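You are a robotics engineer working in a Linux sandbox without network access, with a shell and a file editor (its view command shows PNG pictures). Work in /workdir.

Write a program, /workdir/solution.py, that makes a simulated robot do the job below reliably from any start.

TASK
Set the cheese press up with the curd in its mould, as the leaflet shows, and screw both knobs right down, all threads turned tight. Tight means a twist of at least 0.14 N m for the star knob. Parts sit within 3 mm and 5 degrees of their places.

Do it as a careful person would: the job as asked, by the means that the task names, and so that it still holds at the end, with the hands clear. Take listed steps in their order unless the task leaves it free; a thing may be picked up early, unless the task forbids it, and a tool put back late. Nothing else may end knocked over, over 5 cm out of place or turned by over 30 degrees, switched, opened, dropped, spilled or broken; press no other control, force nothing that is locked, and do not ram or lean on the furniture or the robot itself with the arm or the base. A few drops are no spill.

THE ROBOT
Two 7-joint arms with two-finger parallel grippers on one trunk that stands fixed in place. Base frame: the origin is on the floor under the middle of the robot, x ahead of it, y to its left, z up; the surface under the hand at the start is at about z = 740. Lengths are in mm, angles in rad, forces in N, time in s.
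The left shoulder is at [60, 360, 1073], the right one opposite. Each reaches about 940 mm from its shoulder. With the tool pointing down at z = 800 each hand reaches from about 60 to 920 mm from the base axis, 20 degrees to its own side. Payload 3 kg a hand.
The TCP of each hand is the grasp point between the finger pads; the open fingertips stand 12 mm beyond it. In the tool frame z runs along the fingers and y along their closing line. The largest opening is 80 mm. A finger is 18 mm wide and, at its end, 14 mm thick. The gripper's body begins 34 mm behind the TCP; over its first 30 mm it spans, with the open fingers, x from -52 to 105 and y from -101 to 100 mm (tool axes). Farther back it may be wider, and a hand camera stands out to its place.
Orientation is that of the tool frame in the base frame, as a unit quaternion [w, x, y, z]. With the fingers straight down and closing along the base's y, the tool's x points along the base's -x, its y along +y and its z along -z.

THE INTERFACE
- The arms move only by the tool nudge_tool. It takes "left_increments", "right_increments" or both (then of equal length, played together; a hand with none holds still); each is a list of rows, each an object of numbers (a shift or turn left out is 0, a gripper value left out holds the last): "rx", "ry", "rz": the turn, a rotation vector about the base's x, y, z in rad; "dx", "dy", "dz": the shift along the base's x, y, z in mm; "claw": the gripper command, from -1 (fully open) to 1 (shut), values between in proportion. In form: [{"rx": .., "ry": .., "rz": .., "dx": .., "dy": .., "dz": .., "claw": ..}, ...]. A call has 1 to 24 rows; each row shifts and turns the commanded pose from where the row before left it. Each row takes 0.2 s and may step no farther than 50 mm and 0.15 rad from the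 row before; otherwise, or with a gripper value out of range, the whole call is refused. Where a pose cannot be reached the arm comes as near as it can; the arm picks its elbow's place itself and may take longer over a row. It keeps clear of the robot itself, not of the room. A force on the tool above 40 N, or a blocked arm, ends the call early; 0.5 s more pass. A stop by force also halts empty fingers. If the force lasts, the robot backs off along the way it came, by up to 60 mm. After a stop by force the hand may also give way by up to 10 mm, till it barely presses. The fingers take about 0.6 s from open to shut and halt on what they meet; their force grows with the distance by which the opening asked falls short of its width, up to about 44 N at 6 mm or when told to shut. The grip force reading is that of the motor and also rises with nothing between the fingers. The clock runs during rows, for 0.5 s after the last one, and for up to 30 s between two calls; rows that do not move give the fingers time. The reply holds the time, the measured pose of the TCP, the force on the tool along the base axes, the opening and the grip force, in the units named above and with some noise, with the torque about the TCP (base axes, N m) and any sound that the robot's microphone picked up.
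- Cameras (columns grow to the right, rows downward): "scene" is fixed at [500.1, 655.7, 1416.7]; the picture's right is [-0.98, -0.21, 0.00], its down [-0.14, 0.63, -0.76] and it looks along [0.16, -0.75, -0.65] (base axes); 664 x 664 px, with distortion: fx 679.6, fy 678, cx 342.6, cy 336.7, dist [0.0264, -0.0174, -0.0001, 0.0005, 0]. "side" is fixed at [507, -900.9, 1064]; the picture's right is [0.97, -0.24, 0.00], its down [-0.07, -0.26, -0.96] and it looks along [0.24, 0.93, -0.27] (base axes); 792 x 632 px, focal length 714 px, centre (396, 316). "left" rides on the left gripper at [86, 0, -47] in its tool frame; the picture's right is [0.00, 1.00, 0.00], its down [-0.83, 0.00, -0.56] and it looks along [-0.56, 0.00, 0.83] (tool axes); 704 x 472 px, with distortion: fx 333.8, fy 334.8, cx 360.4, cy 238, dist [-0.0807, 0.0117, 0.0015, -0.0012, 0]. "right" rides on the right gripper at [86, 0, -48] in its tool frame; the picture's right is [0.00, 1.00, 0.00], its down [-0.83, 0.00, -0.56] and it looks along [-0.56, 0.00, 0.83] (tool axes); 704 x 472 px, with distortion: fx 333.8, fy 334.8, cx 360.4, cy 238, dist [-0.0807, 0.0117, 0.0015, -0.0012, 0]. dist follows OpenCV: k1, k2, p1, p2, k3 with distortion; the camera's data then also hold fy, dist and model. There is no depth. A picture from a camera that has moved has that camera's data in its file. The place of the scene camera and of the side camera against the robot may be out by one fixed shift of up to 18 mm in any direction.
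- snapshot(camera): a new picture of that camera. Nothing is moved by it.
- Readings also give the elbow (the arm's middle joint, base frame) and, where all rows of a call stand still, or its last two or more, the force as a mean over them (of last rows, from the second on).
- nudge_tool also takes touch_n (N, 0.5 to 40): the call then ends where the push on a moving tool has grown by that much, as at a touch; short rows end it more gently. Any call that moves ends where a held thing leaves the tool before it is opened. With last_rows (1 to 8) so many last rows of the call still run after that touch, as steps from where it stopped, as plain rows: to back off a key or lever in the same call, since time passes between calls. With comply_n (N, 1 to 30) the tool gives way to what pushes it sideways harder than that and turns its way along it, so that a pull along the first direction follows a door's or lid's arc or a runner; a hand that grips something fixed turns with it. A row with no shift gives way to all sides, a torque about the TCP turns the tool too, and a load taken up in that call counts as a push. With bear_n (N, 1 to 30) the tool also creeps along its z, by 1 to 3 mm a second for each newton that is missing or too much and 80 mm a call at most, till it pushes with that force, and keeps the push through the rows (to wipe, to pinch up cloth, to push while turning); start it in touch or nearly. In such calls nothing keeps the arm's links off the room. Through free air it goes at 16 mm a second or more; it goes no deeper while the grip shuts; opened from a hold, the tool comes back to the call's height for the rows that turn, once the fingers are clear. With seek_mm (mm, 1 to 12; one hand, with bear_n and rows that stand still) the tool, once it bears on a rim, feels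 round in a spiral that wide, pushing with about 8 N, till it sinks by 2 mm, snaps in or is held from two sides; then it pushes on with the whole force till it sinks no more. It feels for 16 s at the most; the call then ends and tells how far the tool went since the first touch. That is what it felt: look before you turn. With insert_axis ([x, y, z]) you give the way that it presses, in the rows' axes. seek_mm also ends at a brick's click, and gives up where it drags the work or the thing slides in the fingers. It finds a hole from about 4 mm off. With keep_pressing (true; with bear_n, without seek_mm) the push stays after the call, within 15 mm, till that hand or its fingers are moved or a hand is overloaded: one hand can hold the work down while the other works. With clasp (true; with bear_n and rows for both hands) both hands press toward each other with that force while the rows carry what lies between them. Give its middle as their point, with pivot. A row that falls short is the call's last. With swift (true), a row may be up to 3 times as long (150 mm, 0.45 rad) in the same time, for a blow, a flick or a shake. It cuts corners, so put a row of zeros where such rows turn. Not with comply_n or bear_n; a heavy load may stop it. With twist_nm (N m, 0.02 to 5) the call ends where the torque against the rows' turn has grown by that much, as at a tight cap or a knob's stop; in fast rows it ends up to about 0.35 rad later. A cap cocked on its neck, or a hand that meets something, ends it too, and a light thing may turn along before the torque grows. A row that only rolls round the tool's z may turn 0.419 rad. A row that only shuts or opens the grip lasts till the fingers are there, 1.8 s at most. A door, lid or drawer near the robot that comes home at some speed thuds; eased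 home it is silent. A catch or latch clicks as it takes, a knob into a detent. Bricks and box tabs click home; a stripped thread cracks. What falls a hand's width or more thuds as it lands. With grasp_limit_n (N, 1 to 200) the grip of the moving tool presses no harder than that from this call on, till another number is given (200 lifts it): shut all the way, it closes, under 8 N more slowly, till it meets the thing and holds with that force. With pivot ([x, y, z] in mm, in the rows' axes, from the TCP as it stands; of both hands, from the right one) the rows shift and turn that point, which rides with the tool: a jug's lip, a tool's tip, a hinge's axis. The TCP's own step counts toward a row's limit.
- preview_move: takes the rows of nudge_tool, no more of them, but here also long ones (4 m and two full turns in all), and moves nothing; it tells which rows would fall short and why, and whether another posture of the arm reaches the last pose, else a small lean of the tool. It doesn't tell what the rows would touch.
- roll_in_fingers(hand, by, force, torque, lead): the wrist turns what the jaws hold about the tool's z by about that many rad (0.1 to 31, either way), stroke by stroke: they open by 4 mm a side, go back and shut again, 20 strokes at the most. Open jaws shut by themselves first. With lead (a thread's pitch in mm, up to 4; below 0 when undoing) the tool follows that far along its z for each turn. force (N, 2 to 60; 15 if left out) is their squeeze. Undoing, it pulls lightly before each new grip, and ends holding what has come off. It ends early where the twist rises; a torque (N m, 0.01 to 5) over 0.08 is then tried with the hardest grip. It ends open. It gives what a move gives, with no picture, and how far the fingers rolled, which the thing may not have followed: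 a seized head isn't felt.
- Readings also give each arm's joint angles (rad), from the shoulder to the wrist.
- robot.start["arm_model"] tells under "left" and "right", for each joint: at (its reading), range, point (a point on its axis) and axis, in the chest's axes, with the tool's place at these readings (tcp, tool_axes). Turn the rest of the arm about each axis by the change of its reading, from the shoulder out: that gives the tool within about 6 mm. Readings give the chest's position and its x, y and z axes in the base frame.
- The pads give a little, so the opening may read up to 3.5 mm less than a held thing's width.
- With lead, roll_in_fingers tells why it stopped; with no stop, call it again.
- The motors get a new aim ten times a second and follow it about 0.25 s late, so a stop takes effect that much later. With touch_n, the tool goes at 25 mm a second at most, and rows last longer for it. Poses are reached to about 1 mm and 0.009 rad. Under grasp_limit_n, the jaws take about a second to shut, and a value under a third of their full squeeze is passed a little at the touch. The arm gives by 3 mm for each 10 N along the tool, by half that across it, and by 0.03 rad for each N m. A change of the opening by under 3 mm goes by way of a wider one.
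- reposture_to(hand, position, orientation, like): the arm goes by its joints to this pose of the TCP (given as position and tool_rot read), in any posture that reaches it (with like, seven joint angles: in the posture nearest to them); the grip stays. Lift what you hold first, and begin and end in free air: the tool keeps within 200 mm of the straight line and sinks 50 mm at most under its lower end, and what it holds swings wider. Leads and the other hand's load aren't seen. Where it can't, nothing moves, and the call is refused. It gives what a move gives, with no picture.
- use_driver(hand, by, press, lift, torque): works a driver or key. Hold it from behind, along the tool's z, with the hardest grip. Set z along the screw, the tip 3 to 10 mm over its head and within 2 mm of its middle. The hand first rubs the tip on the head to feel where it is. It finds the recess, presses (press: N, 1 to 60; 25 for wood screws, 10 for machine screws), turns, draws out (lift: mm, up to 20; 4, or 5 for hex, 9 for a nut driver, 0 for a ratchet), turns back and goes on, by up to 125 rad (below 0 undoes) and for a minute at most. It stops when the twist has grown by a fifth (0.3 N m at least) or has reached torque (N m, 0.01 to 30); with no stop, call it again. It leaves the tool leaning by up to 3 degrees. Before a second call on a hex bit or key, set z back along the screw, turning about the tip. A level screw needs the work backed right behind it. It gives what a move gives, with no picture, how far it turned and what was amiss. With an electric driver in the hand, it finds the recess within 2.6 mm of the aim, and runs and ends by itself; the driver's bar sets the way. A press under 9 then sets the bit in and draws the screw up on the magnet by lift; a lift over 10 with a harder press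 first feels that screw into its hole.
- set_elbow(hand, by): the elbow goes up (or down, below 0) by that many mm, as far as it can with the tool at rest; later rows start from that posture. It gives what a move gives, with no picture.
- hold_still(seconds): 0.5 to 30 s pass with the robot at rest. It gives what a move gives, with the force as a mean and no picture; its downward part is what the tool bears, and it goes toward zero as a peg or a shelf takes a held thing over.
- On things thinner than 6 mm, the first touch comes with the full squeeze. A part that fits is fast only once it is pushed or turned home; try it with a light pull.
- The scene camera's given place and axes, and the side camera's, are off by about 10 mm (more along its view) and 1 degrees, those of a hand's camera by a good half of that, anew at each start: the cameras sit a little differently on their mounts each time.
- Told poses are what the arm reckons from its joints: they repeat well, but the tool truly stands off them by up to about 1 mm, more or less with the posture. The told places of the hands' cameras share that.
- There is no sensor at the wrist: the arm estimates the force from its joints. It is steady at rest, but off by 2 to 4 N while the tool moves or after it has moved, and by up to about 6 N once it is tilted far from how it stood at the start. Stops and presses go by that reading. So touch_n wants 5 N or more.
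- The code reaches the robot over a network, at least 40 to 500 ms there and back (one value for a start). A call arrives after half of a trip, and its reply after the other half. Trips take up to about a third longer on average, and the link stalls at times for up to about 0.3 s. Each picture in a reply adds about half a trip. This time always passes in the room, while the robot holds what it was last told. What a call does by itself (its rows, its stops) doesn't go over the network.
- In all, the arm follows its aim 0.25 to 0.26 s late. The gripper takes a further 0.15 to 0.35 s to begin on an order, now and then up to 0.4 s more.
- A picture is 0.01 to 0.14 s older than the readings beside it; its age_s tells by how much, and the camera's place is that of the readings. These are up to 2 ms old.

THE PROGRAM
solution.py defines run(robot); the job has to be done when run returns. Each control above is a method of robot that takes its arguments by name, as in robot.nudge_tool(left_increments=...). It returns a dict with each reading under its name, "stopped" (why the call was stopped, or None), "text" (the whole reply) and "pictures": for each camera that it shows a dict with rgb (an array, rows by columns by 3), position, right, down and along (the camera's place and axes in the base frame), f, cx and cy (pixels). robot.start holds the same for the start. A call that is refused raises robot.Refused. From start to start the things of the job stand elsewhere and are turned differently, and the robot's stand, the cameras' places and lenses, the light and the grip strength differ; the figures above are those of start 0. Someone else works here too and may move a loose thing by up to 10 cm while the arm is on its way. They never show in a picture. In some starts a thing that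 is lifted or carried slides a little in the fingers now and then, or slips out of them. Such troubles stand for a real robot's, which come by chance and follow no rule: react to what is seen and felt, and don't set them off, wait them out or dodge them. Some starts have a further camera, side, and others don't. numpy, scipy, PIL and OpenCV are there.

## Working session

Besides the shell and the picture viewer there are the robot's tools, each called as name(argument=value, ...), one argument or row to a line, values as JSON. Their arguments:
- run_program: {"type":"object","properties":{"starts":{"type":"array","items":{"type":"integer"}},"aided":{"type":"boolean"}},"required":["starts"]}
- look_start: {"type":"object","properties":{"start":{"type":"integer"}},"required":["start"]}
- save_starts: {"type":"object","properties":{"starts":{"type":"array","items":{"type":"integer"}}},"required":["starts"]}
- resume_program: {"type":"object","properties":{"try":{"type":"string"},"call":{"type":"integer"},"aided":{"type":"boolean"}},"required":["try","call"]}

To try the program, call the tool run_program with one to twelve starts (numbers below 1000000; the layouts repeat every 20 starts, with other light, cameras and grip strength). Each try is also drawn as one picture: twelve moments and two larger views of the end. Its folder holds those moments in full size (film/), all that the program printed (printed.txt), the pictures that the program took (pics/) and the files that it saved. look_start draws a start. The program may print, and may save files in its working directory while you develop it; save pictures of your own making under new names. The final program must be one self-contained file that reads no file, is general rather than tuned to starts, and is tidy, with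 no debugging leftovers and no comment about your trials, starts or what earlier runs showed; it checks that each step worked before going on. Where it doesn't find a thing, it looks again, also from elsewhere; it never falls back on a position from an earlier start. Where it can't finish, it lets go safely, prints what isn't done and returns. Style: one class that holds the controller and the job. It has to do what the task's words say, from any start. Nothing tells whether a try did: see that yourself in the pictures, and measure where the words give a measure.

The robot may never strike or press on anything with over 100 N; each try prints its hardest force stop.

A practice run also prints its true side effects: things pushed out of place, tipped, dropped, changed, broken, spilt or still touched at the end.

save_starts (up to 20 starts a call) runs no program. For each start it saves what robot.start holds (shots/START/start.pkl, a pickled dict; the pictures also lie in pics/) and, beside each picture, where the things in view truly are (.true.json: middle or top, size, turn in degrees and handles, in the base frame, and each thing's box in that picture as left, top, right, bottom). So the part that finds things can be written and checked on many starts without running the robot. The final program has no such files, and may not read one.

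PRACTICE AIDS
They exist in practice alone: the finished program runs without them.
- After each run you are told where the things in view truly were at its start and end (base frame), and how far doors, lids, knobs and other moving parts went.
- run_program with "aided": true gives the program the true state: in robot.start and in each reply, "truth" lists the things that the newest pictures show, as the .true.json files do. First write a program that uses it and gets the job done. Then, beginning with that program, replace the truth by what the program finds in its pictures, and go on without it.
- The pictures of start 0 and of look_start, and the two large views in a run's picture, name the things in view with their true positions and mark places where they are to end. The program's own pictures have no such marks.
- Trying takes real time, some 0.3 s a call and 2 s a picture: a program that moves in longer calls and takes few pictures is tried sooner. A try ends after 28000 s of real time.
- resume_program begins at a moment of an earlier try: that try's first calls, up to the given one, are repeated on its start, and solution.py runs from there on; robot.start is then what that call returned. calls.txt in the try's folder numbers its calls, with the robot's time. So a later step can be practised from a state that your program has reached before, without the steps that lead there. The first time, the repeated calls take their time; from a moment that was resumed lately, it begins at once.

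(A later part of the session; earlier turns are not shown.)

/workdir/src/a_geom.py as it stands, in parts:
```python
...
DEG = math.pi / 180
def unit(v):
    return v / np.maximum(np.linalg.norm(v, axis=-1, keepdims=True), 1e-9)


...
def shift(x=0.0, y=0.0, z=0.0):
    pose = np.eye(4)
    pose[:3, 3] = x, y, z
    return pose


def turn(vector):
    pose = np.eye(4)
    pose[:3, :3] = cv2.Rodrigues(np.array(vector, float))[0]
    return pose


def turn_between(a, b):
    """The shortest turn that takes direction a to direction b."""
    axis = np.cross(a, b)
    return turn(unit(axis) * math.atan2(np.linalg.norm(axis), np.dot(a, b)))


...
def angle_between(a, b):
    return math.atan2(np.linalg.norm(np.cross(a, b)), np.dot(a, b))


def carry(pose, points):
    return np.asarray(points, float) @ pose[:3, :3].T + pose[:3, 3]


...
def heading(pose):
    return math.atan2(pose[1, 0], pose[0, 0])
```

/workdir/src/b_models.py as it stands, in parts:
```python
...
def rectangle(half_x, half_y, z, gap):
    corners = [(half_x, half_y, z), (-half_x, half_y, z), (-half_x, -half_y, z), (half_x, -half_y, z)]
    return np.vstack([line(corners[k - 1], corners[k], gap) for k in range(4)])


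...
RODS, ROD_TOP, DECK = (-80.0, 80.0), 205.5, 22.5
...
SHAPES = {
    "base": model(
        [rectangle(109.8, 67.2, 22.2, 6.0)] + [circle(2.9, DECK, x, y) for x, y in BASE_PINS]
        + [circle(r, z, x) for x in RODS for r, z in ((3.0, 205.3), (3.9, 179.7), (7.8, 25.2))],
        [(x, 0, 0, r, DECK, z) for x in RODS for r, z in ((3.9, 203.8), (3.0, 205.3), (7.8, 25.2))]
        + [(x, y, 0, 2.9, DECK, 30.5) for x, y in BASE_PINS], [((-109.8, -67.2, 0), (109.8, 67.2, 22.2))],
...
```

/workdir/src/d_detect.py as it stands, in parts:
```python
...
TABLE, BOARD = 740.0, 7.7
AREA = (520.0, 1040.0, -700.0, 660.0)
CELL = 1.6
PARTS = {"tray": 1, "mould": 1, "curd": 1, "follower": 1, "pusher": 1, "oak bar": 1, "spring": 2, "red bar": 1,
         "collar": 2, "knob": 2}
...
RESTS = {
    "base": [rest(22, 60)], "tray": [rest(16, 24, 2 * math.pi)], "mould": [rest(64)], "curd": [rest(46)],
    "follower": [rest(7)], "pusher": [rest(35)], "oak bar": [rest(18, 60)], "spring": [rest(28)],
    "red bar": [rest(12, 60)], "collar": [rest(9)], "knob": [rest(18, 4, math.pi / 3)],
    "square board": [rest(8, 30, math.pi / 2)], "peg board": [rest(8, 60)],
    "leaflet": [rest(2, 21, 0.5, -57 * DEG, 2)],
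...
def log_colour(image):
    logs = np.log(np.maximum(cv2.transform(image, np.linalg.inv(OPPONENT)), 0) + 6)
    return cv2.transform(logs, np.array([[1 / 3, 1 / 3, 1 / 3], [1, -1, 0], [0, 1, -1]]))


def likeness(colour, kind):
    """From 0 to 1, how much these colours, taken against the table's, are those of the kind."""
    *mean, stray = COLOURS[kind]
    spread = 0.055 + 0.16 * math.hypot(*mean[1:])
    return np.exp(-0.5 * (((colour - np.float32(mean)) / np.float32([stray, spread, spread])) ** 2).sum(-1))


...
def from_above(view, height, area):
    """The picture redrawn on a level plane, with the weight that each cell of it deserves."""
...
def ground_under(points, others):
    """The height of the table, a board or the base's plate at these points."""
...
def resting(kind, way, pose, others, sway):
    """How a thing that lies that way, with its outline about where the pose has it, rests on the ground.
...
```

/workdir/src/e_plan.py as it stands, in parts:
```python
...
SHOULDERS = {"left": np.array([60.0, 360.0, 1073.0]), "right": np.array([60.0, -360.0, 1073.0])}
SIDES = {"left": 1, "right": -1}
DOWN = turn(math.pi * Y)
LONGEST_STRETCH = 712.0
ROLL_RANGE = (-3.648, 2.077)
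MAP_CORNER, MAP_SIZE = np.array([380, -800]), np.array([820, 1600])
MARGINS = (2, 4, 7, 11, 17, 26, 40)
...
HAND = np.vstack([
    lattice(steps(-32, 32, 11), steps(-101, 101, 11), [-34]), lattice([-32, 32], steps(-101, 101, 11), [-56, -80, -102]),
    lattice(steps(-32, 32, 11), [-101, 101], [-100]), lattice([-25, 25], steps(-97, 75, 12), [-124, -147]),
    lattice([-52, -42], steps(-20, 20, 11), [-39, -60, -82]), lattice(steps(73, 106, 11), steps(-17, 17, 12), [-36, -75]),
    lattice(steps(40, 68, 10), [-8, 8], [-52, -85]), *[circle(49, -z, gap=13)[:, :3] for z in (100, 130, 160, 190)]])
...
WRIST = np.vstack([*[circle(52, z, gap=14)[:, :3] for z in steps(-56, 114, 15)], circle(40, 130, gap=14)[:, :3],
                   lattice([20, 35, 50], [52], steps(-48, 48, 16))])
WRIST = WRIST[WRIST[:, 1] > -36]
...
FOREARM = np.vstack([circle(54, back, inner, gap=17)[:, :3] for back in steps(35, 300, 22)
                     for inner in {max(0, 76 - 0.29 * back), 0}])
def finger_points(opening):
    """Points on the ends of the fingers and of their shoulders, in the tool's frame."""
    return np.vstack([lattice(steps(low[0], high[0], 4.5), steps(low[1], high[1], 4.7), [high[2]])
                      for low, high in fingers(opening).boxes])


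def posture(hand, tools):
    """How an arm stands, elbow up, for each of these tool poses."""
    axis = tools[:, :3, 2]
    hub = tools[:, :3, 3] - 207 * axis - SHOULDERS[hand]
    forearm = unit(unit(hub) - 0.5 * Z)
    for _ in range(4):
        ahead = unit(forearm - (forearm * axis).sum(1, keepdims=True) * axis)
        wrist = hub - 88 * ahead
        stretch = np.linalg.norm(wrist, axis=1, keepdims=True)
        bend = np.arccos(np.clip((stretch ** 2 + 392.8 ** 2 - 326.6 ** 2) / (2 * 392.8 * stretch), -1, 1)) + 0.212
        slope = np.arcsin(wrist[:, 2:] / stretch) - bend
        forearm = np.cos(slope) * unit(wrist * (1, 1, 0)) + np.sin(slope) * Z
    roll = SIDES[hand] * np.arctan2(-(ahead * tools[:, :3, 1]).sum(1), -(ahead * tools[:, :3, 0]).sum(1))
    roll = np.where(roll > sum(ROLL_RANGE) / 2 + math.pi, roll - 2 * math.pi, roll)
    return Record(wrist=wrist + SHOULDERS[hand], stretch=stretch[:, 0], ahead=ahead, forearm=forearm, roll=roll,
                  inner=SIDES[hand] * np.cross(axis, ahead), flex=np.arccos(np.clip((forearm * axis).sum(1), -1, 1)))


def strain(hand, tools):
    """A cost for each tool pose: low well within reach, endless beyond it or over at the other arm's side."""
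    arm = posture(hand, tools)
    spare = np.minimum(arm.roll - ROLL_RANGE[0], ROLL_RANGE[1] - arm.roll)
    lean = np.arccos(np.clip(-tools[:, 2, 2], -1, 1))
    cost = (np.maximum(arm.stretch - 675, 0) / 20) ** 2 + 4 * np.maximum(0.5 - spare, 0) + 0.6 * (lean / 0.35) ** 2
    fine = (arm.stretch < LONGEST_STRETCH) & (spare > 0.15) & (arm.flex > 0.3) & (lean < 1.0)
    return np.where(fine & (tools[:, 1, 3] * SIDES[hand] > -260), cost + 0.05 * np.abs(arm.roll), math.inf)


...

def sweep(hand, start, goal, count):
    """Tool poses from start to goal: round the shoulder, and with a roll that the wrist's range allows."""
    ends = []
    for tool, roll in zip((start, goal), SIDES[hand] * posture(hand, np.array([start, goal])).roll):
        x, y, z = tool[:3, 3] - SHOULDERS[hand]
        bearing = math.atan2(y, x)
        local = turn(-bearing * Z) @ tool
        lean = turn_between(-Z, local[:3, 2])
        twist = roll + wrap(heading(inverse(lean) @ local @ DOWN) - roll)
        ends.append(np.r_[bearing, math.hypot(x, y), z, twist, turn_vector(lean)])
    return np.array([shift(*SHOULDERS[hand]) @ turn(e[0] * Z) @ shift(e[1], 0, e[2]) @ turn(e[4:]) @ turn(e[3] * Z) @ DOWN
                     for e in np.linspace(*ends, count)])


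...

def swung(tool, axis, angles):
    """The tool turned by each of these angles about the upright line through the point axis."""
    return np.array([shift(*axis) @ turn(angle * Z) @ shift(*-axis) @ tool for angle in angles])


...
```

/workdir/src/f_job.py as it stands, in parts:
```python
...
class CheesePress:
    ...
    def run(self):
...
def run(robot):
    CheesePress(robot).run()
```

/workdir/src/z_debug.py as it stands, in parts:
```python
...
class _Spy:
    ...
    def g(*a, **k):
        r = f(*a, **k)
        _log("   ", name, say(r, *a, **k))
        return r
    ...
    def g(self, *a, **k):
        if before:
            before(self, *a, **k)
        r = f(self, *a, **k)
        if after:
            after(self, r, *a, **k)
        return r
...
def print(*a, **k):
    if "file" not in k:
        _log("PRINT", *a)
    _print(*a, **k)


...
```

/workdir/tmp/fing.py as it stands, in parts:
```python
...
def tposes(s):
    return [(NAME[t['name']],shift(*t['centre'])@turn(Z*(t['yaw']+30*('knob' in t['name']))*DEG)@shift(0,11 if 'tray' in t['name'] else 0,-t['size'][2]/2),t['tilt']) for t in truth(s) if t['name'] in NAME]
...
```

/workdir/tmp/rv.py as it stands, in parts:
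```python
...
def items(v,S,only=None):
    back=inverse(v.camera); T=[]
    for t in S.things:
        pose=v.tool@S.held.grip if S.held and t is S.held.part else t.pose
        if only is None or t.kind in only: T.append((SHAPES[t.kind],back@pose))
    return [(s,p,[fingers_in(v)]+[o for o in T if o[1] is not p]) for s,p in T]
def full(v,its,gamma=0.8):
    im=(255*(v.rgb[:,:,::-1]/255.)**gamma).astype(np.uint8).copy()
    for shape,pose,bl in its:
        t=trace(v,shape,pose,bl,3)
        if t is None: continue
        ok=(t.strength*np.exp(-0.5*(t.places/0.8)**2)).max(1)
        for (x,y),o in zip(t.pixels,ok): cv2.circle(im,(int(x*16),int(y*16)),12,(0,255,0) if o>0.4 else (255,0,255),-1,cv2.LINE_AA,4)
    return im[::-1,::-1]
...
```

```bash
cd /workdir
python3 - <<'E'
s=open('src/e_plan.py').read()
head=s[:s.index('def strain(')]
head=head.replace("LONGEST_STRETCH = 712.0\n","UPPER_ARM, LOWER_ARM, LONGEST_STRETCH = 326.6, 392.8, 712.0\n")
head=head.replace("bend = np.arccos(np.clip((stretch ** 2 + 392.8 ** 2 - 326.6 ** 2) / (2 * 392.8 * stretch), -1, 1)) + 0.212\n        slope = np.arcsin(wrist[:, 2:] / stretch) - bend",
 "slope = np.arcsin(wrist[:, 2:] / stretch) - corner(stretch, LOWER_ARM, UPPER_ARM) - 0.212")
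head=head.replace('def posture(hand, tools):','''def corner(a, b, opposite):
    """The angle between two sides of a triangle."""
    return np.arccos(np.clip((a ** 2 + b ** 2 - opposite ** 2) / (2 * a * b), -1, 1))


def posture(hand, tools):''')
body='''def joint_angles(hand, tool):
    """The angles of that posture for one tool pose."""
    arm, side = posture(hand, tool[None]), SIDES[hand]
    wrist, stretch = arm.wrist[0] - SHOULDERS[hand], arm.stretch[0]
    elbow_hinge, wrist_hinge = unit(np.cross(Z, wrist)), -side * arm.inner[0]
    twist = math.atan2(np.cross(elbow_hinge, wrist_hinge) @ arm.forearm[0], elbow_hinge @ wrist_hinge)
    angles = (-side * math.atan2(wrist[1], wrist[0]), angle_between(Z, wrist) - corner(stretch, UPPER_ARM, LOWER_ARM) - 0.255,
              0, math.pi + 0.467 - corner(UPPER_ARM, LOWER_ARM, stretch), -side * twist, arm.flex[0], arm.roll[0])
    return [float(angle) for angle in angles]


def strain(hand, tools, slack=0.0):
    """A cost for each tool pose: low well within reach, endless beyond it or over at the other arm's side."""
    arm = posture(hand, tools)
    spare = np.minimum(arm.roll - ROLL_RANGE[0], ROLL_RANGE[1] - arm.roll)
    lean = np.arccos(np.clip(-tools[:, 2, 2], -1, 1))
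    cost = (np.maximum(arm.stretch - 675, 0) / 20) ** 2 + 4 * np.maximum(0.5 - spare, 0) + 0.6 * (lean / 0.35) ** 2
    fine = ((arm.stretch < LONGEST_STRETCH + 1.5 * slack) & (np.minimum(spare, arm.flex - 0.1) > 0.2 - 0.03 * slack)
            & (lean < 1.0 + 0.03 * slack) & (tools[:, 1, 3] * SIDES[hand] > -260 - 3 * slack))
    return np.where(fine, cost + 0.05 * np.abs(arm.roll), math.inf)


def map_cells(points):
    cells = np.clip((points[..., :2] - MAP_CORNER + 0.5).astype(np.int32), 0, MAP_SIZE - 1)
    return cells[..., 0] * MAP_SIZE[1] + cells[..., 1]


def relief(things, snags=(), slack=0.0):
    """The scene to plan in: a height map of the things for each margin by which they are widened,
    the tool poses that went wrong before, and the slack by which limits may be passed."""
    heights = np.full(MAP_SIZE.prod(), TABLE, np.float32)
    for thing in things:
        points = carry(thing.pose, SHAPES[thing.kind].skin)
        np.maximum.at(heights, map_cells(points), points[:, 2].astype(np.float32))
    maps = [heights.reshape(MAP_SIZE)]
    for growth in np.diff(MARGINS, prepend=0):
        maps.append(cv2.dilate(maps[-1], cv2.getStructuringElement(cv2.MORPH_ELLIPSE, (2 * growth + 1,) * 2)))
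    return Record(maps=[heights.ravel() for heights in maps[1:]], snags=snags, slack=slack)


def spread_out(tools, points):
    return points.astype(np.float32) @ tools[:, :3, :3].transpose(0, 2, 1).astype(np.float32) + tools[:, None, :3, 3]


def rises(scene, hand, tools, opening, load=None):
    """How far each tool pose would have to rise for the arm to clear everything, by ever wider margins."""
    arm = posture(hand, tools)
    wrists, forearms = (np.stack([*axes, arm.wrist], 2) for axes in (
        (arm.ahead, tools[:, :3, 2], arm.inner), (arm.inner, np.cross(arm.forearm, arm.inner), -arm.forearm)))
    groups = [(spread_out(tools, finger_points(opening)), 1.0, (0, 1, 2, 4)), (spread_out(tools, HAND), 4.0, (2, 3, 4, 5)),
              (spread_out(wrists, WRIST), 6.0, (3, 4, 5, 6)), (spread_out(forearms, FOREARM), 6.0, (3, 4, 5, 6))]
    if load is not None:
        groups.append((spread_out(tools, load), 1.0, (0, 1, 2, 4)))
    needs = []
    for points, gap, levels in groups:
        cells = map_cells(points)
        needs.append([(scene.maps[level][cells] - points[..., 2]).max(1) + gap for level in levels])
    return np.max(needs, 0)


def raised(tools, heights):
    tools = np.array(tools)
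    tools[..., 2, 3] += heights
    return tools


def judge(scene, hand, tools, opening, give, per_mm, headroom):
    """The cost of each tool pose and the rise that it needs, of which give is allowed.
    The arm must also reach the pose raised by the headroom."""
    cost = np.maximum(strain(hand, tools, scene.slack), strain(hand, raised(tools, headroom), scene.slack))
    rise, fine = np.zeros(len(tools)), np.flatnonzero(np.isfinite(cost))
    for some in np.array_split(fine, len(fine) // 400 + 1) if len(fine) else ():
        needs = np.maximum(rises(scene, hand, tools[some], opening)[:3], 0)
        options = per_mm * needs + 1.5 * (needs[:, None] < needs - 0.5).sum(1) + np.maximum(needs - give, 0)
        options[needs > give + scene.slack] = math.inf
        rise[some] = np.take_along_axis(needs, options.argmin(0)[None], 0)[0]
        cost[some] += options.min(0)
    for snag in scene.snags:
        near = np.linalg.norm((tools - snag)[:, :2, 3], axis=1) < 25
        cost += 6 * (near & (np.linalg.norm((tools - snag)[:, :3, :3], axis=(1, 2)) < 0.6))
    return cost, rise


def handling(width, tips, seat, entry, drop=1.0, force=200.0, support="base"):
    """width: between the pads. tips: how far the fingertips stay over the part's underside.
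    seat, entry: that underside's height over the base's, when home and when it first meets the press.
    drop: how far it may slide home after it is let go. support: what it is centred on."""
    return Record(width=width, tips=tips, seat=seat, entry=entry, drop=drop, force=force, support=support)


HANDLING = {
    "tray": handling(3, 4.5, 23.8, 31), "mould": handling(64, 36, 27.2, 33.5, support="tray"),
    "curd": handling(54, 35, 27.2, 91.2, 40, 4.0, "mould"), "follower": handling(16, 12, 75.7, 91.2, 8, support="mould"),
    "pusher": handling(35.6, 17, 83.1, 103.3, 8, support="follower"), "oak bar": handling(40, 3, 118.4, ROD_TOP, 52),
    "spring": handling(15.6, 14, 136.3, ROD_TOP, 22), "red bar": handling(24, 1.5, 166.4, ROD_TOP, 14),
    "collar": handling(22, 1.5, 178.1, ROD_TOP, 6), "knob": handling(34, 4.5, 196.7, ROD_TOP),
}
KNOB_DOWN, PITCH, LOBE = 189.3, 1.25, math.pi / 3
FULL_CIRCLE = np.array([turn(angle * DEG * Z) for angle in range(0, 360, 10)])


def grip_pose(tips, lean):
    """The tool leaning about its closing line, its fingers' lowest point at height tips, its pads on the z axis."""
    pose = turn(lean * Y) @ DOWN
    lowest = carry(pose, finger_points(0))[:, 2].min()
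    pads = carry(pose, (float(np.clip(-9 * lean, -4, 4)), 0, 7))
    return shift(-pads[0], 0, tips - lowest) @ pose


def grips_for(kind):
    """The ways to hold a part, as tool poses in its frame; their costs; whether each is central enough to fit it;
    and the turns about its axis that leave the part the same."""
    tips, found = HANDLING[kind].tips, []
    if kind == "tray":
        for angle, side, lean, shallow in itertools.product(range(-60, 241, 10), (-1, 1), range(-30, 31, 10), (0, 6)):
            site = turn(angle * DEG * Z) @ shift(50.5) @ turn(side * math.pi / 2 * Z)
            found.append((site @ grip_pose(tips + shallow, lean * DEG), 0.15 * shallow + abs(lean) / 30, True))
        turns = FULL_CIRCLE[:1]
    elif kind.endswith("bar"):
        for along, lean in itertools.product(range(-72, 73, 6), range(-36, 37, 6)):
            found.append((shift(along) @ grip_pose(tips, lean * DEG), (along / 35) ** 2, abs(along) < 50))
        turns = FULL_CIRCLE[::18]
    else:
        found = [(grip_pose(tips, lean * DEG), 0.0, True) for lean in range(-42, 43, 6)]
        turns = FULL_CIRCLE
    poses, costs, central = (np.array(column) for column in zip(*found))
    camera_low = np.maximum(-poses[:, 2, 0], 0)
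    alone = Record(kind=kind, pose=shift(780, 360, TABLE))
    opening = min(80, HANDLING[kind].width + (14 if kind == "tray" else 30))
    free = rises(relief([alone]), "left", alone.pose @ poses, opening)[0] < 0.5
    return Record(poses=poses[free], costs=(costs + (10 if kind == "spring" else 2) * camera_low)[free],
                  central=central[free], turns=turns)


GRIPS = {kind: grips_for(kind) for kind in PARTS}


def judge_turns(scene, hand, poses, grips, *limits):
    """The tool poses that hold a part at each of these poses with each grip, and their costs and rises."""
    tools = poses[:, None] @ grips[None]
    costs, needs = (values.reshape(tools.shape[:2]) for values in judge(scene, hand, tools.reshape(-1, 4, 4), *limits))
    return Record(tools=tools, costs=costs, rises=needs)


def best_turns(*choices):
    """For each grip, the cheapest of those."""
    found = judge_turns(*choices)
    best = found.costs.argmin(0), np.arange(found.costs.shape[1])
    return Record(tools=found.tools[best], costs=found.costs[best], rises=found.rises[best])


def picks(scene, hand, kind, pose):
    """For each grip, the best way to take a part at this pose, with the fingers wide open or else less so."""
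    how, best = HANDLING[kind], None
    poses = pose @ GRIPS[kind].turns[::6 if kind == "knob" else 1]
    give = float(np.clip(SHAPES[kind].height - how.tips - 4.5, 0, 7))
    for gap, extra in ((14 if kind == "tray" else 30 if kind.endswith("bar") else 20, 0.0), (9, 1.0)):
        opening = min(80, how.width + gap)
        found = best_turns(scene, hand, poses, GRIPS[kind].poses, opening, give, 0.5, 60)
        found.costs, found.openings = found.costs + extra + GRIPS[kind].costs, np.full(len(found.costs), opening)
        best = best or found
        better = found.costs < best.costs
        for key, values in vars(found).items():
            getattr(best, key)[better] = values[better]
    return best


def seatings(scene, hand, kind, seat, grips=None):
    """For each of these grips, or else of all, the best way to let a part go at its seat in the press."""
    how = HANDLING[kind]
    found = best_turns(scene, hand, seat @ GRIPS[kind].turns, GRIPS[kind].poses if grips is None else grips,
                       how.width + 7, how.drop, 0.06, how.entry - how.seat + 14)
    if grips is None:
        found.costs[~GRIPS[kind].central] = math.inf
    return found


def set_downs(scene, hand, kind, spot, grips):
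    """For each grip, the best way to set a part down on a free spot."""
    return best_turns(scene, hand, spot @ GRIPS[kind].turns, grips, min(80, HANDLING[kind].width + 12), 2.5, 0.5, 60)


def plan_strokes(scene, pose):
    """The hand and the grip that turn a knob at this pose best, and the angles between which its strokes run."""
    best, grips = Record(cost=math.inf), GRIPS["knob"].poses
    for hand in SIDES:
        costs = judge_turns(scene, hand, pose @ FULL_CIRCLE, grips, 48, 0.5, 0, 45).costs + GRIPS["knob"].costs
        for lobes in (1, 2, 3, 4):
            worst = np.max([np.roll(costs, -k, 0) for k in range(6 * lobes + 1)], 0) + 8 / lobes
            low, grip = np.unravel_index(worst.argmin(), worst.shape)
            if worst[low, grip] < best.cost:
                best = Record(cost=worst[low, grip], hand=hand, grip=grips[grip], low=low * 10 * DEG,
                              high=low * 10 * DEG + lobes * LOBE + 1e-6)
    return best


def bare_ground(views, things):
    """A map of where the views show the bare table, or a board or a part lies."""
    seen = 0
    for view in views:
        image, weight = from_above(view, TABLE, AREA)
        seen = np.maximum(seen, likeness(log_colour(image) - view.table, "table") * (weight > 0.05))
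    to_map = np.float32([[0, CELL, AREA[2] - MAP_CORNER[1]], [CELL, 0, AREA[0] - MAP_CORNER[0]]])
    bare = cv2.warpAffine(np.uint8(cv2.blur(seen, (5, 5)) > 0.25), to_map, tuple(int(n) for n in MAP_SIZE[::-1]))
    bare.ravel()[relief(things).maps[0] > TABLE + 1] = 1
    return cv2.morphologyEx(bare, cv2.MORPH_CLOSE, np.ones((15, 15), np.uint8)).ravel() > 0


def footprint(kind):
    skin = SHAPES[kind].skin
    return skin[::len(skin) // 300] * (1, 1, 0)


def free_spots(scene, kind, things, bare):
    """Poses at which a part would stand level on bare ground, with room round it."""
    outline, spots = footprint(kind), []
    angles = range(0, 360, 30) if kind == "tray" else range(0, 180, 15) if kind.endswith("bar") else [0]
    for x, y in itertools.product(range(570, 800, 20), range(-560, 561, 20)):
        ground = ground_under(np.array([[x, y, TABLE]]), things)[0]
        if ground > TABLE + 10 or scene.maps[5][map_cells(np.array([x, y]))] > ground + 1.5:
            continue
        for angle in angles:
            pose = shift(x, y, ground) @ turn(angle * DEG * Z)
            cells = map_cells(carry(pose, outline))
            if (scene.maps[4][cells].max() < ground + 1.5 and bare[cells].mean() > 0.97
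                    and ground_under(carry(pose, 1.1 * outline), things).min() == ground):
                spots.append(pose)
    return spots


def cheapest(taking, leaving):
    """The cheapest hand and grip, given each hand's ways to take a part and to leave it."""
    hand = min(taking, key=lambda hand: (taking[hand].costs + leaving[hand].costs).min())
    costs, take = taking[hand].costs + leaving[hand].costs, taking[hand]
    k = costs.argmin()
    return Record(cost=costs[k], hand=hand, tool=raised(take.tools[k], take.rises[k]), opening=take.openings[k], spot=None)


def plan_move(part, seat, others, bare, snags):
    """How to take a part: straight to its seat or, where that is much easier, first to a free spot."""
    kind, grips = part.kind, GRIPS[part.kind]
    scene, without = relief([part, *others], snags), relief(others, snags)
    taking = {hand: picks(scene, hand, kind, part.pose) for hand in SIDES}
    seating = {hand: seatings(without, hand, kind, seat) for hand in SIDES}
    best = cheapest(taking, seating)
    first = min(taking, key=lambda hand: taking[hand].costs.min())
    second = min(seating, key=lambda hand: (seating[hand].costs + grips.costs).min())
    if best.cost < 7 or best.cost <= taking[first].costs.min() + (seating[second].costs + grips.costs).min() + 6:
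        return best

    def rough_cost(spot):
        cost = np.linalg.norm((spot - part.pose)[:2, 3]) / 300
        for hand, ways in ((first, taking[first]), (second, seating[second])):
            tools = spot @ grips.turns[::len(grips.turns) // 6 + 1, None] @ grips.poses[np.argsort(ways.costs)[:3]]
            cost += min(50, strain(hand, tools.reshape(-1, 4, 4)).min())
        return cost

    for tried, spot in enumerate(sorted(free_spots(without, kind, others, bare), key=rough_cost)[:150:3]):
        if tried >= 12 and np.isfinite(best.cost):
            break
        leg = cheapest({first: taking[first]}, {first: set_downs(without, first, kind, spot, grips.poses)})
        leg.cost += 4 + cheapest({second: picks(without, second, kind, spot)}, seating).cost
        if leg.cost < best.cost:
            best, leg.spot = leg, spot
    return best


def moved(things, change):
    return [Record(kind=thing.kind, pose=change @ thing.pose) for thing in things]


def pick_cost(part, others, snags):
    scene = relief([part, *others], snags)
    return min(picks(scene, hand, part.kind, part.pose).costs.min() for hand in SIDES)


def plan_drag(bar, others, bare, snags):
    """How to draw a bar along the ground, by pressing on it, to where it can be taken; None if there is no way."""
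    scene, outline = relief(others, snags), carry(bar.pose, footprint(bar.kind))
    ground = ground_under(outline, others).max()
    hand = "left" if bar.pose[1, 3] > 0 else "right"
    tops = [shift(*carry(bar.pose, (along, 0, SHAPES[bar.kind].height))) for along in (-60, 0, 60)]
    leans = np.array([grip_pose(0, lean * DEG) for lean in range(0, 49, 6)])
    presses = judge_turns(scene, hand, np.vstack([top @ FULL_CIRCLE[::2] for top in tops]), leans, 4, 0, 0, 60)
    tool = presses.tools.reshape(-1, 4, 4)[presses.costs.argmin()]
    paths, seen = [[shift()]], {(0, 0)}
    for path in paths:
        there, = moved([bar], path[-1])
        if (len(path) > 2 and strain(hand, there.pose @ GRIPS[bar.kind].poses).min() < 2.5
                and pick_cost(there, others, snags) < 6):
            return Record(hand=hand, tool=tool, path=path)
        for step in ((-1, 0), (0, -1), (0, 1), (-1, -1), (-1, 1)):
            place = tuple(np.rint(path[-1][:2, 3] / 12) + step)
            change = shift(*np.multiply(place, 12))
            cells = map_cells(carry(change, outline))
            if (place not in seen and len(path) < 30 and bare[cells].mean() > 0.9
                    and scene.maps[min(len(path) - 1, 2)][cells].max() < ground + 1.5
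                    and np.isfinite(judge(scene, hand, (change @ tool)[None], 4, 0, 0, 40)[0][0])):
                seen.add(place)
                paths.append([*path, change])
    return None


def trailing(base, x, bearing):
    """How the base moves, step by step, while its rod at x is drawn at this bearing and its other end trails."""
    rod, outward = carry(base, (x, 0, 0)), np.sign(x) * base[:3, 0]
    pull, tail = carry(turn(bearing * Z), outward), rod - 210 * outward
    for distance in range(0, 181, 5):
        hitch = rod + distance * pull
        way = unit(hitch - tail)
        tail = hitch - 210 * way
        yield shift(*hitch) @ turn_between(outward, way) @ shift(*-rod)


def plan_tow(press, rods, part, seat, others, bare, snags):
    """How to draw the press by one of these rods to where the part can be taken and fitted and both knobs
    can be turned, or at least to another place; None if it can't be moved."""
    base, scene = press[0].pose, relief([part, *others], snags)
    outline = carry(base, rectangle(109.8, 67.2, 0, 4.0)[:, :3])
    leans = np.array([grip_pose(ROD_TOP - 16, lean * DEG) for lean in range(-12, 25, 6)])

    def crowding(change):
        cells = map_cells(carry(change, outline))
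        return (scene.maps[3][cells] > TABLE + 2).sum() + 5 * (scene.maps[0][cells] > TABLE + 2).sum() + (~bare[cells]).sum() / 6

    def hardship(change):
        things = [*moved(press, change), *others]
        around = relief(things, snags)
        costs = [pick_cost(part, things, snags),
                 min(seatings(around, hand, part.kind, change @ seat).costs.min() for hand in SIDES)]
        costs += [plan_strokes(around, change @ base @ shift(x, 0, KNOB_DOWN)).cost / 2 for x in rods]
        return np.minimum(costs, 25).sum()

    best = None
    for x, bearing in itertools.product(rods, range(-100, 101, 20)):
        path = list(itertools.takewhile(lambda change: crowding(change) <= crowding(shift()) + 1,
                                        trailing(base, x, bearing * DEG)))
        for end in range(len(path) - 1, 3, -6):
            cost, stations = hardship(path[end]) + end / 15, np.array(path[end::-4] + path[:1]) @ base @ shift(x)
            for hand in SIDES if best is None or cost < best.cost else ():
                grips = (FULL_CIRCLE[::3, None] @ leans).reshape(-1, 4, 4)
                holds = judge_turns(scene, hand, stations, grips, 30, 0, 0, 45).costs.max(0) / 2
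                if np.isfinite(holds.min()) and (best is None or cost + holds.min() < best.cost):
                    best = Record(cost=cost + holds.min(), hand=hand, x=x, grip=shift(x) @ grips[holds.argmin()],
                                  path=path[:end + 1])
    return best


'''
tail=s[s.index('def sweep('):s.index('def swung(')].replace('maps','scene').rstrip()+'\n'
open('src/e_plan.py','w').write(head+body+tail)
E
cat > tmp/plan1.py <<'E'
from fing import *
import time,sys
ORDER=[('tray',0),('mould',0),('curd',0),('follower',0),('pusher',0),('oak bar',0),('spring',-80),('spring',80),('red bar',0),('collar',-80),('collar',80),('knob',-80),('knob',80)]
def world(s):
    TP=tposes(s); sh={5:-100,3:-50,6:-50,11:-50,18:-100,7:100,13:100,14:200,15:100,8:50,10:50,19:50}.get(s,0)
    O=[Record(kind=k,pose=T) for k,T,t in TP if k not in PARTS]
    for t in O:
        if t.kind=='base': t.pose[2,3]=TABLE
    if not any(t.kind=='peg board' for t in O): O.append(Record(kind='peg board',pose=shift(750,-315+sh,740)@turn(-Z*math.pi/2)))
    if not any(t.kind=='square board' for t in O): O.append(Record(kind='square board',pose=shift(750,245+sh,740)))
    O.append(Record(kind='leaflet',pose=shift(905 if s==8 else 919,{0:-62,1:-21,2:-12,3:-63,4:-35,5:-152,6:-83,7:65,8:39,9:-22,10:17,11:-83}.get(s,-30+sh),741)@RESTS['leaflet'][0].pose))
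    G=list(O)
    for k,T,t in TP:
        if k in PARTS: O.append(Record(kind=k,pose=resting(k,RESTS[k][0],T,G,(0,0))))
    bare=np.ones(MAP_SIZE,bool); bare[:535-380]=0; bare[:,800+430+sh:]=0
    return O,bare.ravel()
def simulate(O,bare):
    base=[t for t in O if t.kind=='base'][0]; out=[]; done=[]; ok=True
    for k,x in ORDER:
        o=k[:3]+':'
        for it in range(6):
            seat=base.pose@shift(x,0,HANDLING[k].seat)
            part=min([t for t in O if t.kind==k and not any(t is d for d in done)],key=lambda t:np.linalg.norm(t.pose[:2,3]-seat[:2,3])); oth=[t for t in O if t is not part]
            p=plan_move(part,seat,oth,bare,[]); g=inverse(part.pose)@p.tool
            if k=='knob':
                st=plan_strokes(relief(oth),base.pose@shift(x,0,KNOB_DOWN))
                if not np.isfinite(st.cost): p.cost=math.inf
            if p.cost>24:
                d=k.endswith('bar') and pick_cost(part,oth,[])>15 and plan_drag(part,oth,bare,[])
                if d:
                    o+=f"DRAG{d.path[-1][:2,3].round()}n{len(d.path)}>"; part.pose=resting(k,RESTS[k][0],d.path[-1]@part.pose,oth,(0,0)); continue
                press=[base,*done]
                w=plan_tow(press,[r for r in RODS if k!='knob' or r>=x],part,seat,[t for t in oth if not any(t is d for d in press)],bare,[])
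                if w:
                    new=w.path[-1]@base.pose; o+=f"TOW{w.hand[0]}{w.cost:.0f}{(new-base.pose)[:2,3].round()}{heading(w.path[-1])/DEG:.0f}>"
                    for t in press: t.pose=w.path[-1]@t.pose
                    continue
                o+='STUCK'; ok=False; break
            o+=f"{p.hand[0].upper()}{p.cost:.0f}"+(f"<{math.asin(g[2,0])/DEG:.0f}" if abs(g[2,0])>.01 else '')
            if p.spot is None: break
            part.pose=p.spot; o+=f"@{p.spot[0,3]:.0f},{p.spot[1,3]:.0f}>"
        else: o+='LOOP'; ok=False
        if p.spot is None and np.isfinite(p.cost):
            w=seatings(relief(oth),p.hand,k,seat,g[None])
            if w.rises[0]>1 and k=='oak bar': o+=f"d{w.rises[0]:.0f}"
            if k=='knob': o+=f"({st.hand[0]}{st.cost:.0f}<{math.asin(st.grip[2,0])/DEG:.0f},{(st.high-st.low)/DEG:.0f})"
        part.pose=seat; done.append(part); out.append(o)
    return ok,' '.join(out)
if __name__=='__main__':
  for s in [int(a) for a in sys.argv[1:]] or range(20):
    t0=time.time(); ok,o=simulate(*world(s))
    print(s,'%.0fs'%(time.time()-t0),o,flush=True)
E
export OMP_NUM_THREADS=1 OPENBLAS_NUM_THREADS=1; (python3 tmp/plan1.py 0 1 2 3 4 5 6 7 8 9 > tmp/o1.txt &  python3 tmp/plan1.py 10 11 12 13 14 15 16 17 18 19 > tmp/o2.txt; wait); cat tmp/o1.txt tmp/o2.txt
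```

```text
0 7s tra:L6@770,260>L2 mou:L6<18@730,240>L0 cur:L2 fol:L0 pus:L3<-6 oak:R7<18d52 spr:R1 spr:R1<6 red:R0 col:R1<12 col:R0 kno:R2<6(l2<-0,240) kno:R2(l2<-0,240)
1 15s tra:L5<-10 mou:L1<-6 cur:L3<-6 fol:L1<-6 pus:L1<-12 oak:R9<18d17 spr:R9<42 spr:R1 red:R1<12 col:R11<36 col:R0 kno:TOWl4[-128.   31.]-9>L0(l2<-0,240) kno:R0(r2<-0,240)
2 33s tra:L7<-10 mou:L0<-6 cur:L2<6 fol:L1<6 pus:L0<-6 oak:TOWl32[-35.  19.]-7>TOWl30[-50.   6.]0>TOWl29[-25.   3.]0>TOWl29[20. -3.]0>TOWl29[-20.   3.]0>TOWl29[20. -3.]0>LOOP spr:R1 spr:R3<12 red:R0 col:R0 col:R1<12 kno:R0(r2<-0,240) kno:R1<12(l2<-0,240)
3 9s tra:L11<20@630,-80>R4 mou:L4@630,-140>R0 cur:L6@610,-140>R2 fol:R0 pus:R0 oak:R13<-24@630,-560>R2<6d32 spr:R3<-6 spr:R1<6 red:R0 col:R1<12 col:R0 kno:R1<12(r5<-18,120) kno:R0(r2<-0,240)
4 71s tra:L10<20@750,240>L3<-10 mou:L1<-6 cur:L2 fol:L0 pus:TOWr27[ 6. 11.]5>TOWr27[  3. -13.]-5>TOWr27[ 6. 11.]5>TOWr27[-19.  -3.]2>TOWr27[  3. -12.]-5>TOWr27[20. -3.]0>LOOP oak:R2<12d24 spr:R1 spr:R1<6 red:R0<6 col:R0 col:R1<12 kno:R0(l2<-0,240) kno:R0(r2<-0,240)
5 5s tra:L2 mou:L6<-12 cur:L3<-6 fol:R1<6 pus:R0 oak:R8<12d24 spr:R1 spr:R1 red:R0 col:R0 col:R0 kno:R3<12(r2<-0,240) kno:R0(r2<-0,240)
6 17s tra:L7 mou:L10<30@570,200>R0 cur:L6@570,-60>R2 fol:R0 pus:TOWr9[-112.    7.]-44>R10<-30@790,-260>R0 oak:R7<18d52 spr:R1 spr:R1<6 red:R0 col:R0 col:R0 kno:R0<6(r2<-0,240) kno:R0(l2<-0,240)
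7 9s tra:L4 mou:L3<-6 cur:L3<-6 fol:L1<-6 pus:L1<-6 oak:R9@610,-40>L5<-6d45 spr:L1 spr:R3<18 red:R6@630,-40>L2<-12 col:R4<30 col:R2<18 kno:L0(l2<-0,240) kno:R1<18(r8<-24,120)
8 17s tra:L7<-10 mou:L0 cur:L2 fol:L1<-6 pus:L0 oak:R11<-18d49 spr:TOWl9[33. 33.]-13>R8<30 spr:R5<24 red:R1<-6 col:R0 col:R2<24 kno:R0(r2<-0,240) kno:R3<24(l2<-0,240)
9 7s tra:L12<20@690,200>L4 mou:L0 cur:L2 fol:L0 pus:L6<30@690,180>L0 oak:R7<18d33 spr:R11<42 spr:R1 red:R0 col:R0<6 col:R0<6 kno:R0(r2<-0,240) kno:R2(r2<-0,240)
10 6s tra:L9<-20@770,320>L2 mou:L4<-6 cur:L3<-6 fol:L1<-6 pus:L1<-6 oak:L5<-12d48 spr:R2<6 spr:L3<24 red:R3<-12 col:R0<6 col:R3<24 kno:R0<6(r4<-0,240) kno:R3<24(l3<-0,240)
11 18s tra:L9<20@590,0>R2 mou:L7<-18@630,-100>R1 cur:L6@570,60>R2<-6 fol:R1<-6 pus:R0<6 oak:R6<18d12 spr:TOWr6[-25.  18.]9>R4<18 spr:R2<12 red:R0 col:R7<30 col:R3<18 kno:R0(r2<-0,240) kno:R0<6(l2<-0,240)
12 6s tra:L8@790,280>L3<10 mou:L3<6 cur:L3<6 fol:L1<6 pus:R0 oak:R7<-18d52 spr:L1 spr:R4<24 red:R0 col:R0 col:R2<24 kno:R0(l2<-0,240) kno:R2<24(r10<-24,60)
13 5s tra:L6 mou:L1<-6 cur:L2<6 fol:L0<6 pus:L0<6 oak:R7<18d52 spr:L7<42 spr:R1 red:R0<6 col:R3<30 col:L0 kno:R3<24(l12<-24,60) kno:R0(r2<-0,240)
14 134s tra:L6 mou:L0 cur:L2 fol:L0 pus:L0 oak:TOWl29[-7. 16.]3>TOWl29[ -4. -19.]-2>TOWl29[-8. 16.]3>TOWl29[ -8. -16.]-3>TOWl29[-8. 16.]3>TOWl29[12. -3.]5>LOOP spr:L1 spr:R4<18 red:L0 col:TOWl27[ -6. -16.]-3>TOWl27[ 7. 16.]-3>TOWl27[-12.  -4.]-5>TOWl27[12.  9.]-5>TOWl27[-6. 17.]3>TOWl27[-12.  -2.]5>LOOP col:R1<18 kno:L0(l2<-0,240) kno:R1<18(l2<-0,240)
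15 69s tra:L5<-10 mou:L1<6 cur:L2 fol:L0<6 pus:L0 oak:R2<12d24 spr:R1 spr:TOWl28[-17.  15.]-7>TOWl28[-4. 12.]-5>TOWl28[-16.  -7.]3>TOWl28[ 10. -11.]-5>TOWl28[  9. -12.]-5>TOWr28[-14.  11.]-3>LOOP red:R1<6 col:R0 col:R1<12 kno:R2<6(r2<-0,240) kno:R2<12(l2<-0,240)
16 52s tra:TOWr6[-19.   2.]-8>TOWl6[ 0. 25.]0>TOWr6[-11. -10.]-5>TOWr6[15.  3.]7>TOWr6[-15.   3.]-7>TOWr6[  3. -19.]2>LOOP mou:L3<-6 cur:L4<-6 fol:R0 pus:L2<-6 oak:R8d40 spr:L2<-6 spr:R1 red:R0 col:L0<6 col:R0 kno:R1<12(l3<-0,240) kno:R3<24(r2<-0,240)
17 15s tra:L7<-10 mou:L9<30@570,180>R0 cur:L5<-6 fol:R1<-6 pus:TOWl13[-112.  -11.]44>L15<36@750,140>L0 oak:R7<18d50 spr:R1<6 spr:R1 red:R0 col:R1<-18 col:R2<24 kno:R0<6(l2<-0,240) kno:R0(r2<-0,240)
18 33s tra:TOWr4[ -7. -14.]-7>L11<-10 mou:L1 cur:L2<6 fol:R0 pus:R0 oak:DRAG[-36. 168.]n15>R4<-6d30 spr:TOWr7[ 9. 49.]22>R5<36 spr:R1 red:R0 col:R0 col:R0 kno:R0(r2<-0,240) kno:R0<6(l2<-0,240)
19 55s tra:L9<-20 mou:L1 cur:L2<6 fol:L1<6 pus:L0<6 oak:TOWl29[-12.  11.]7>TOWl29[-7. 13.]5>TOWl29[-13.   0.]5>TOWl29[-16.  -1.]7>TOWl29[-10.  11.]5>TOWr29[ 11. -10.]5>LOOP spr:R1 spr:R2<18 red:R0 col:R0 col:R1<12 kno:R0(r2<-0,240) kno:R1<12(l2<-0,240)
```

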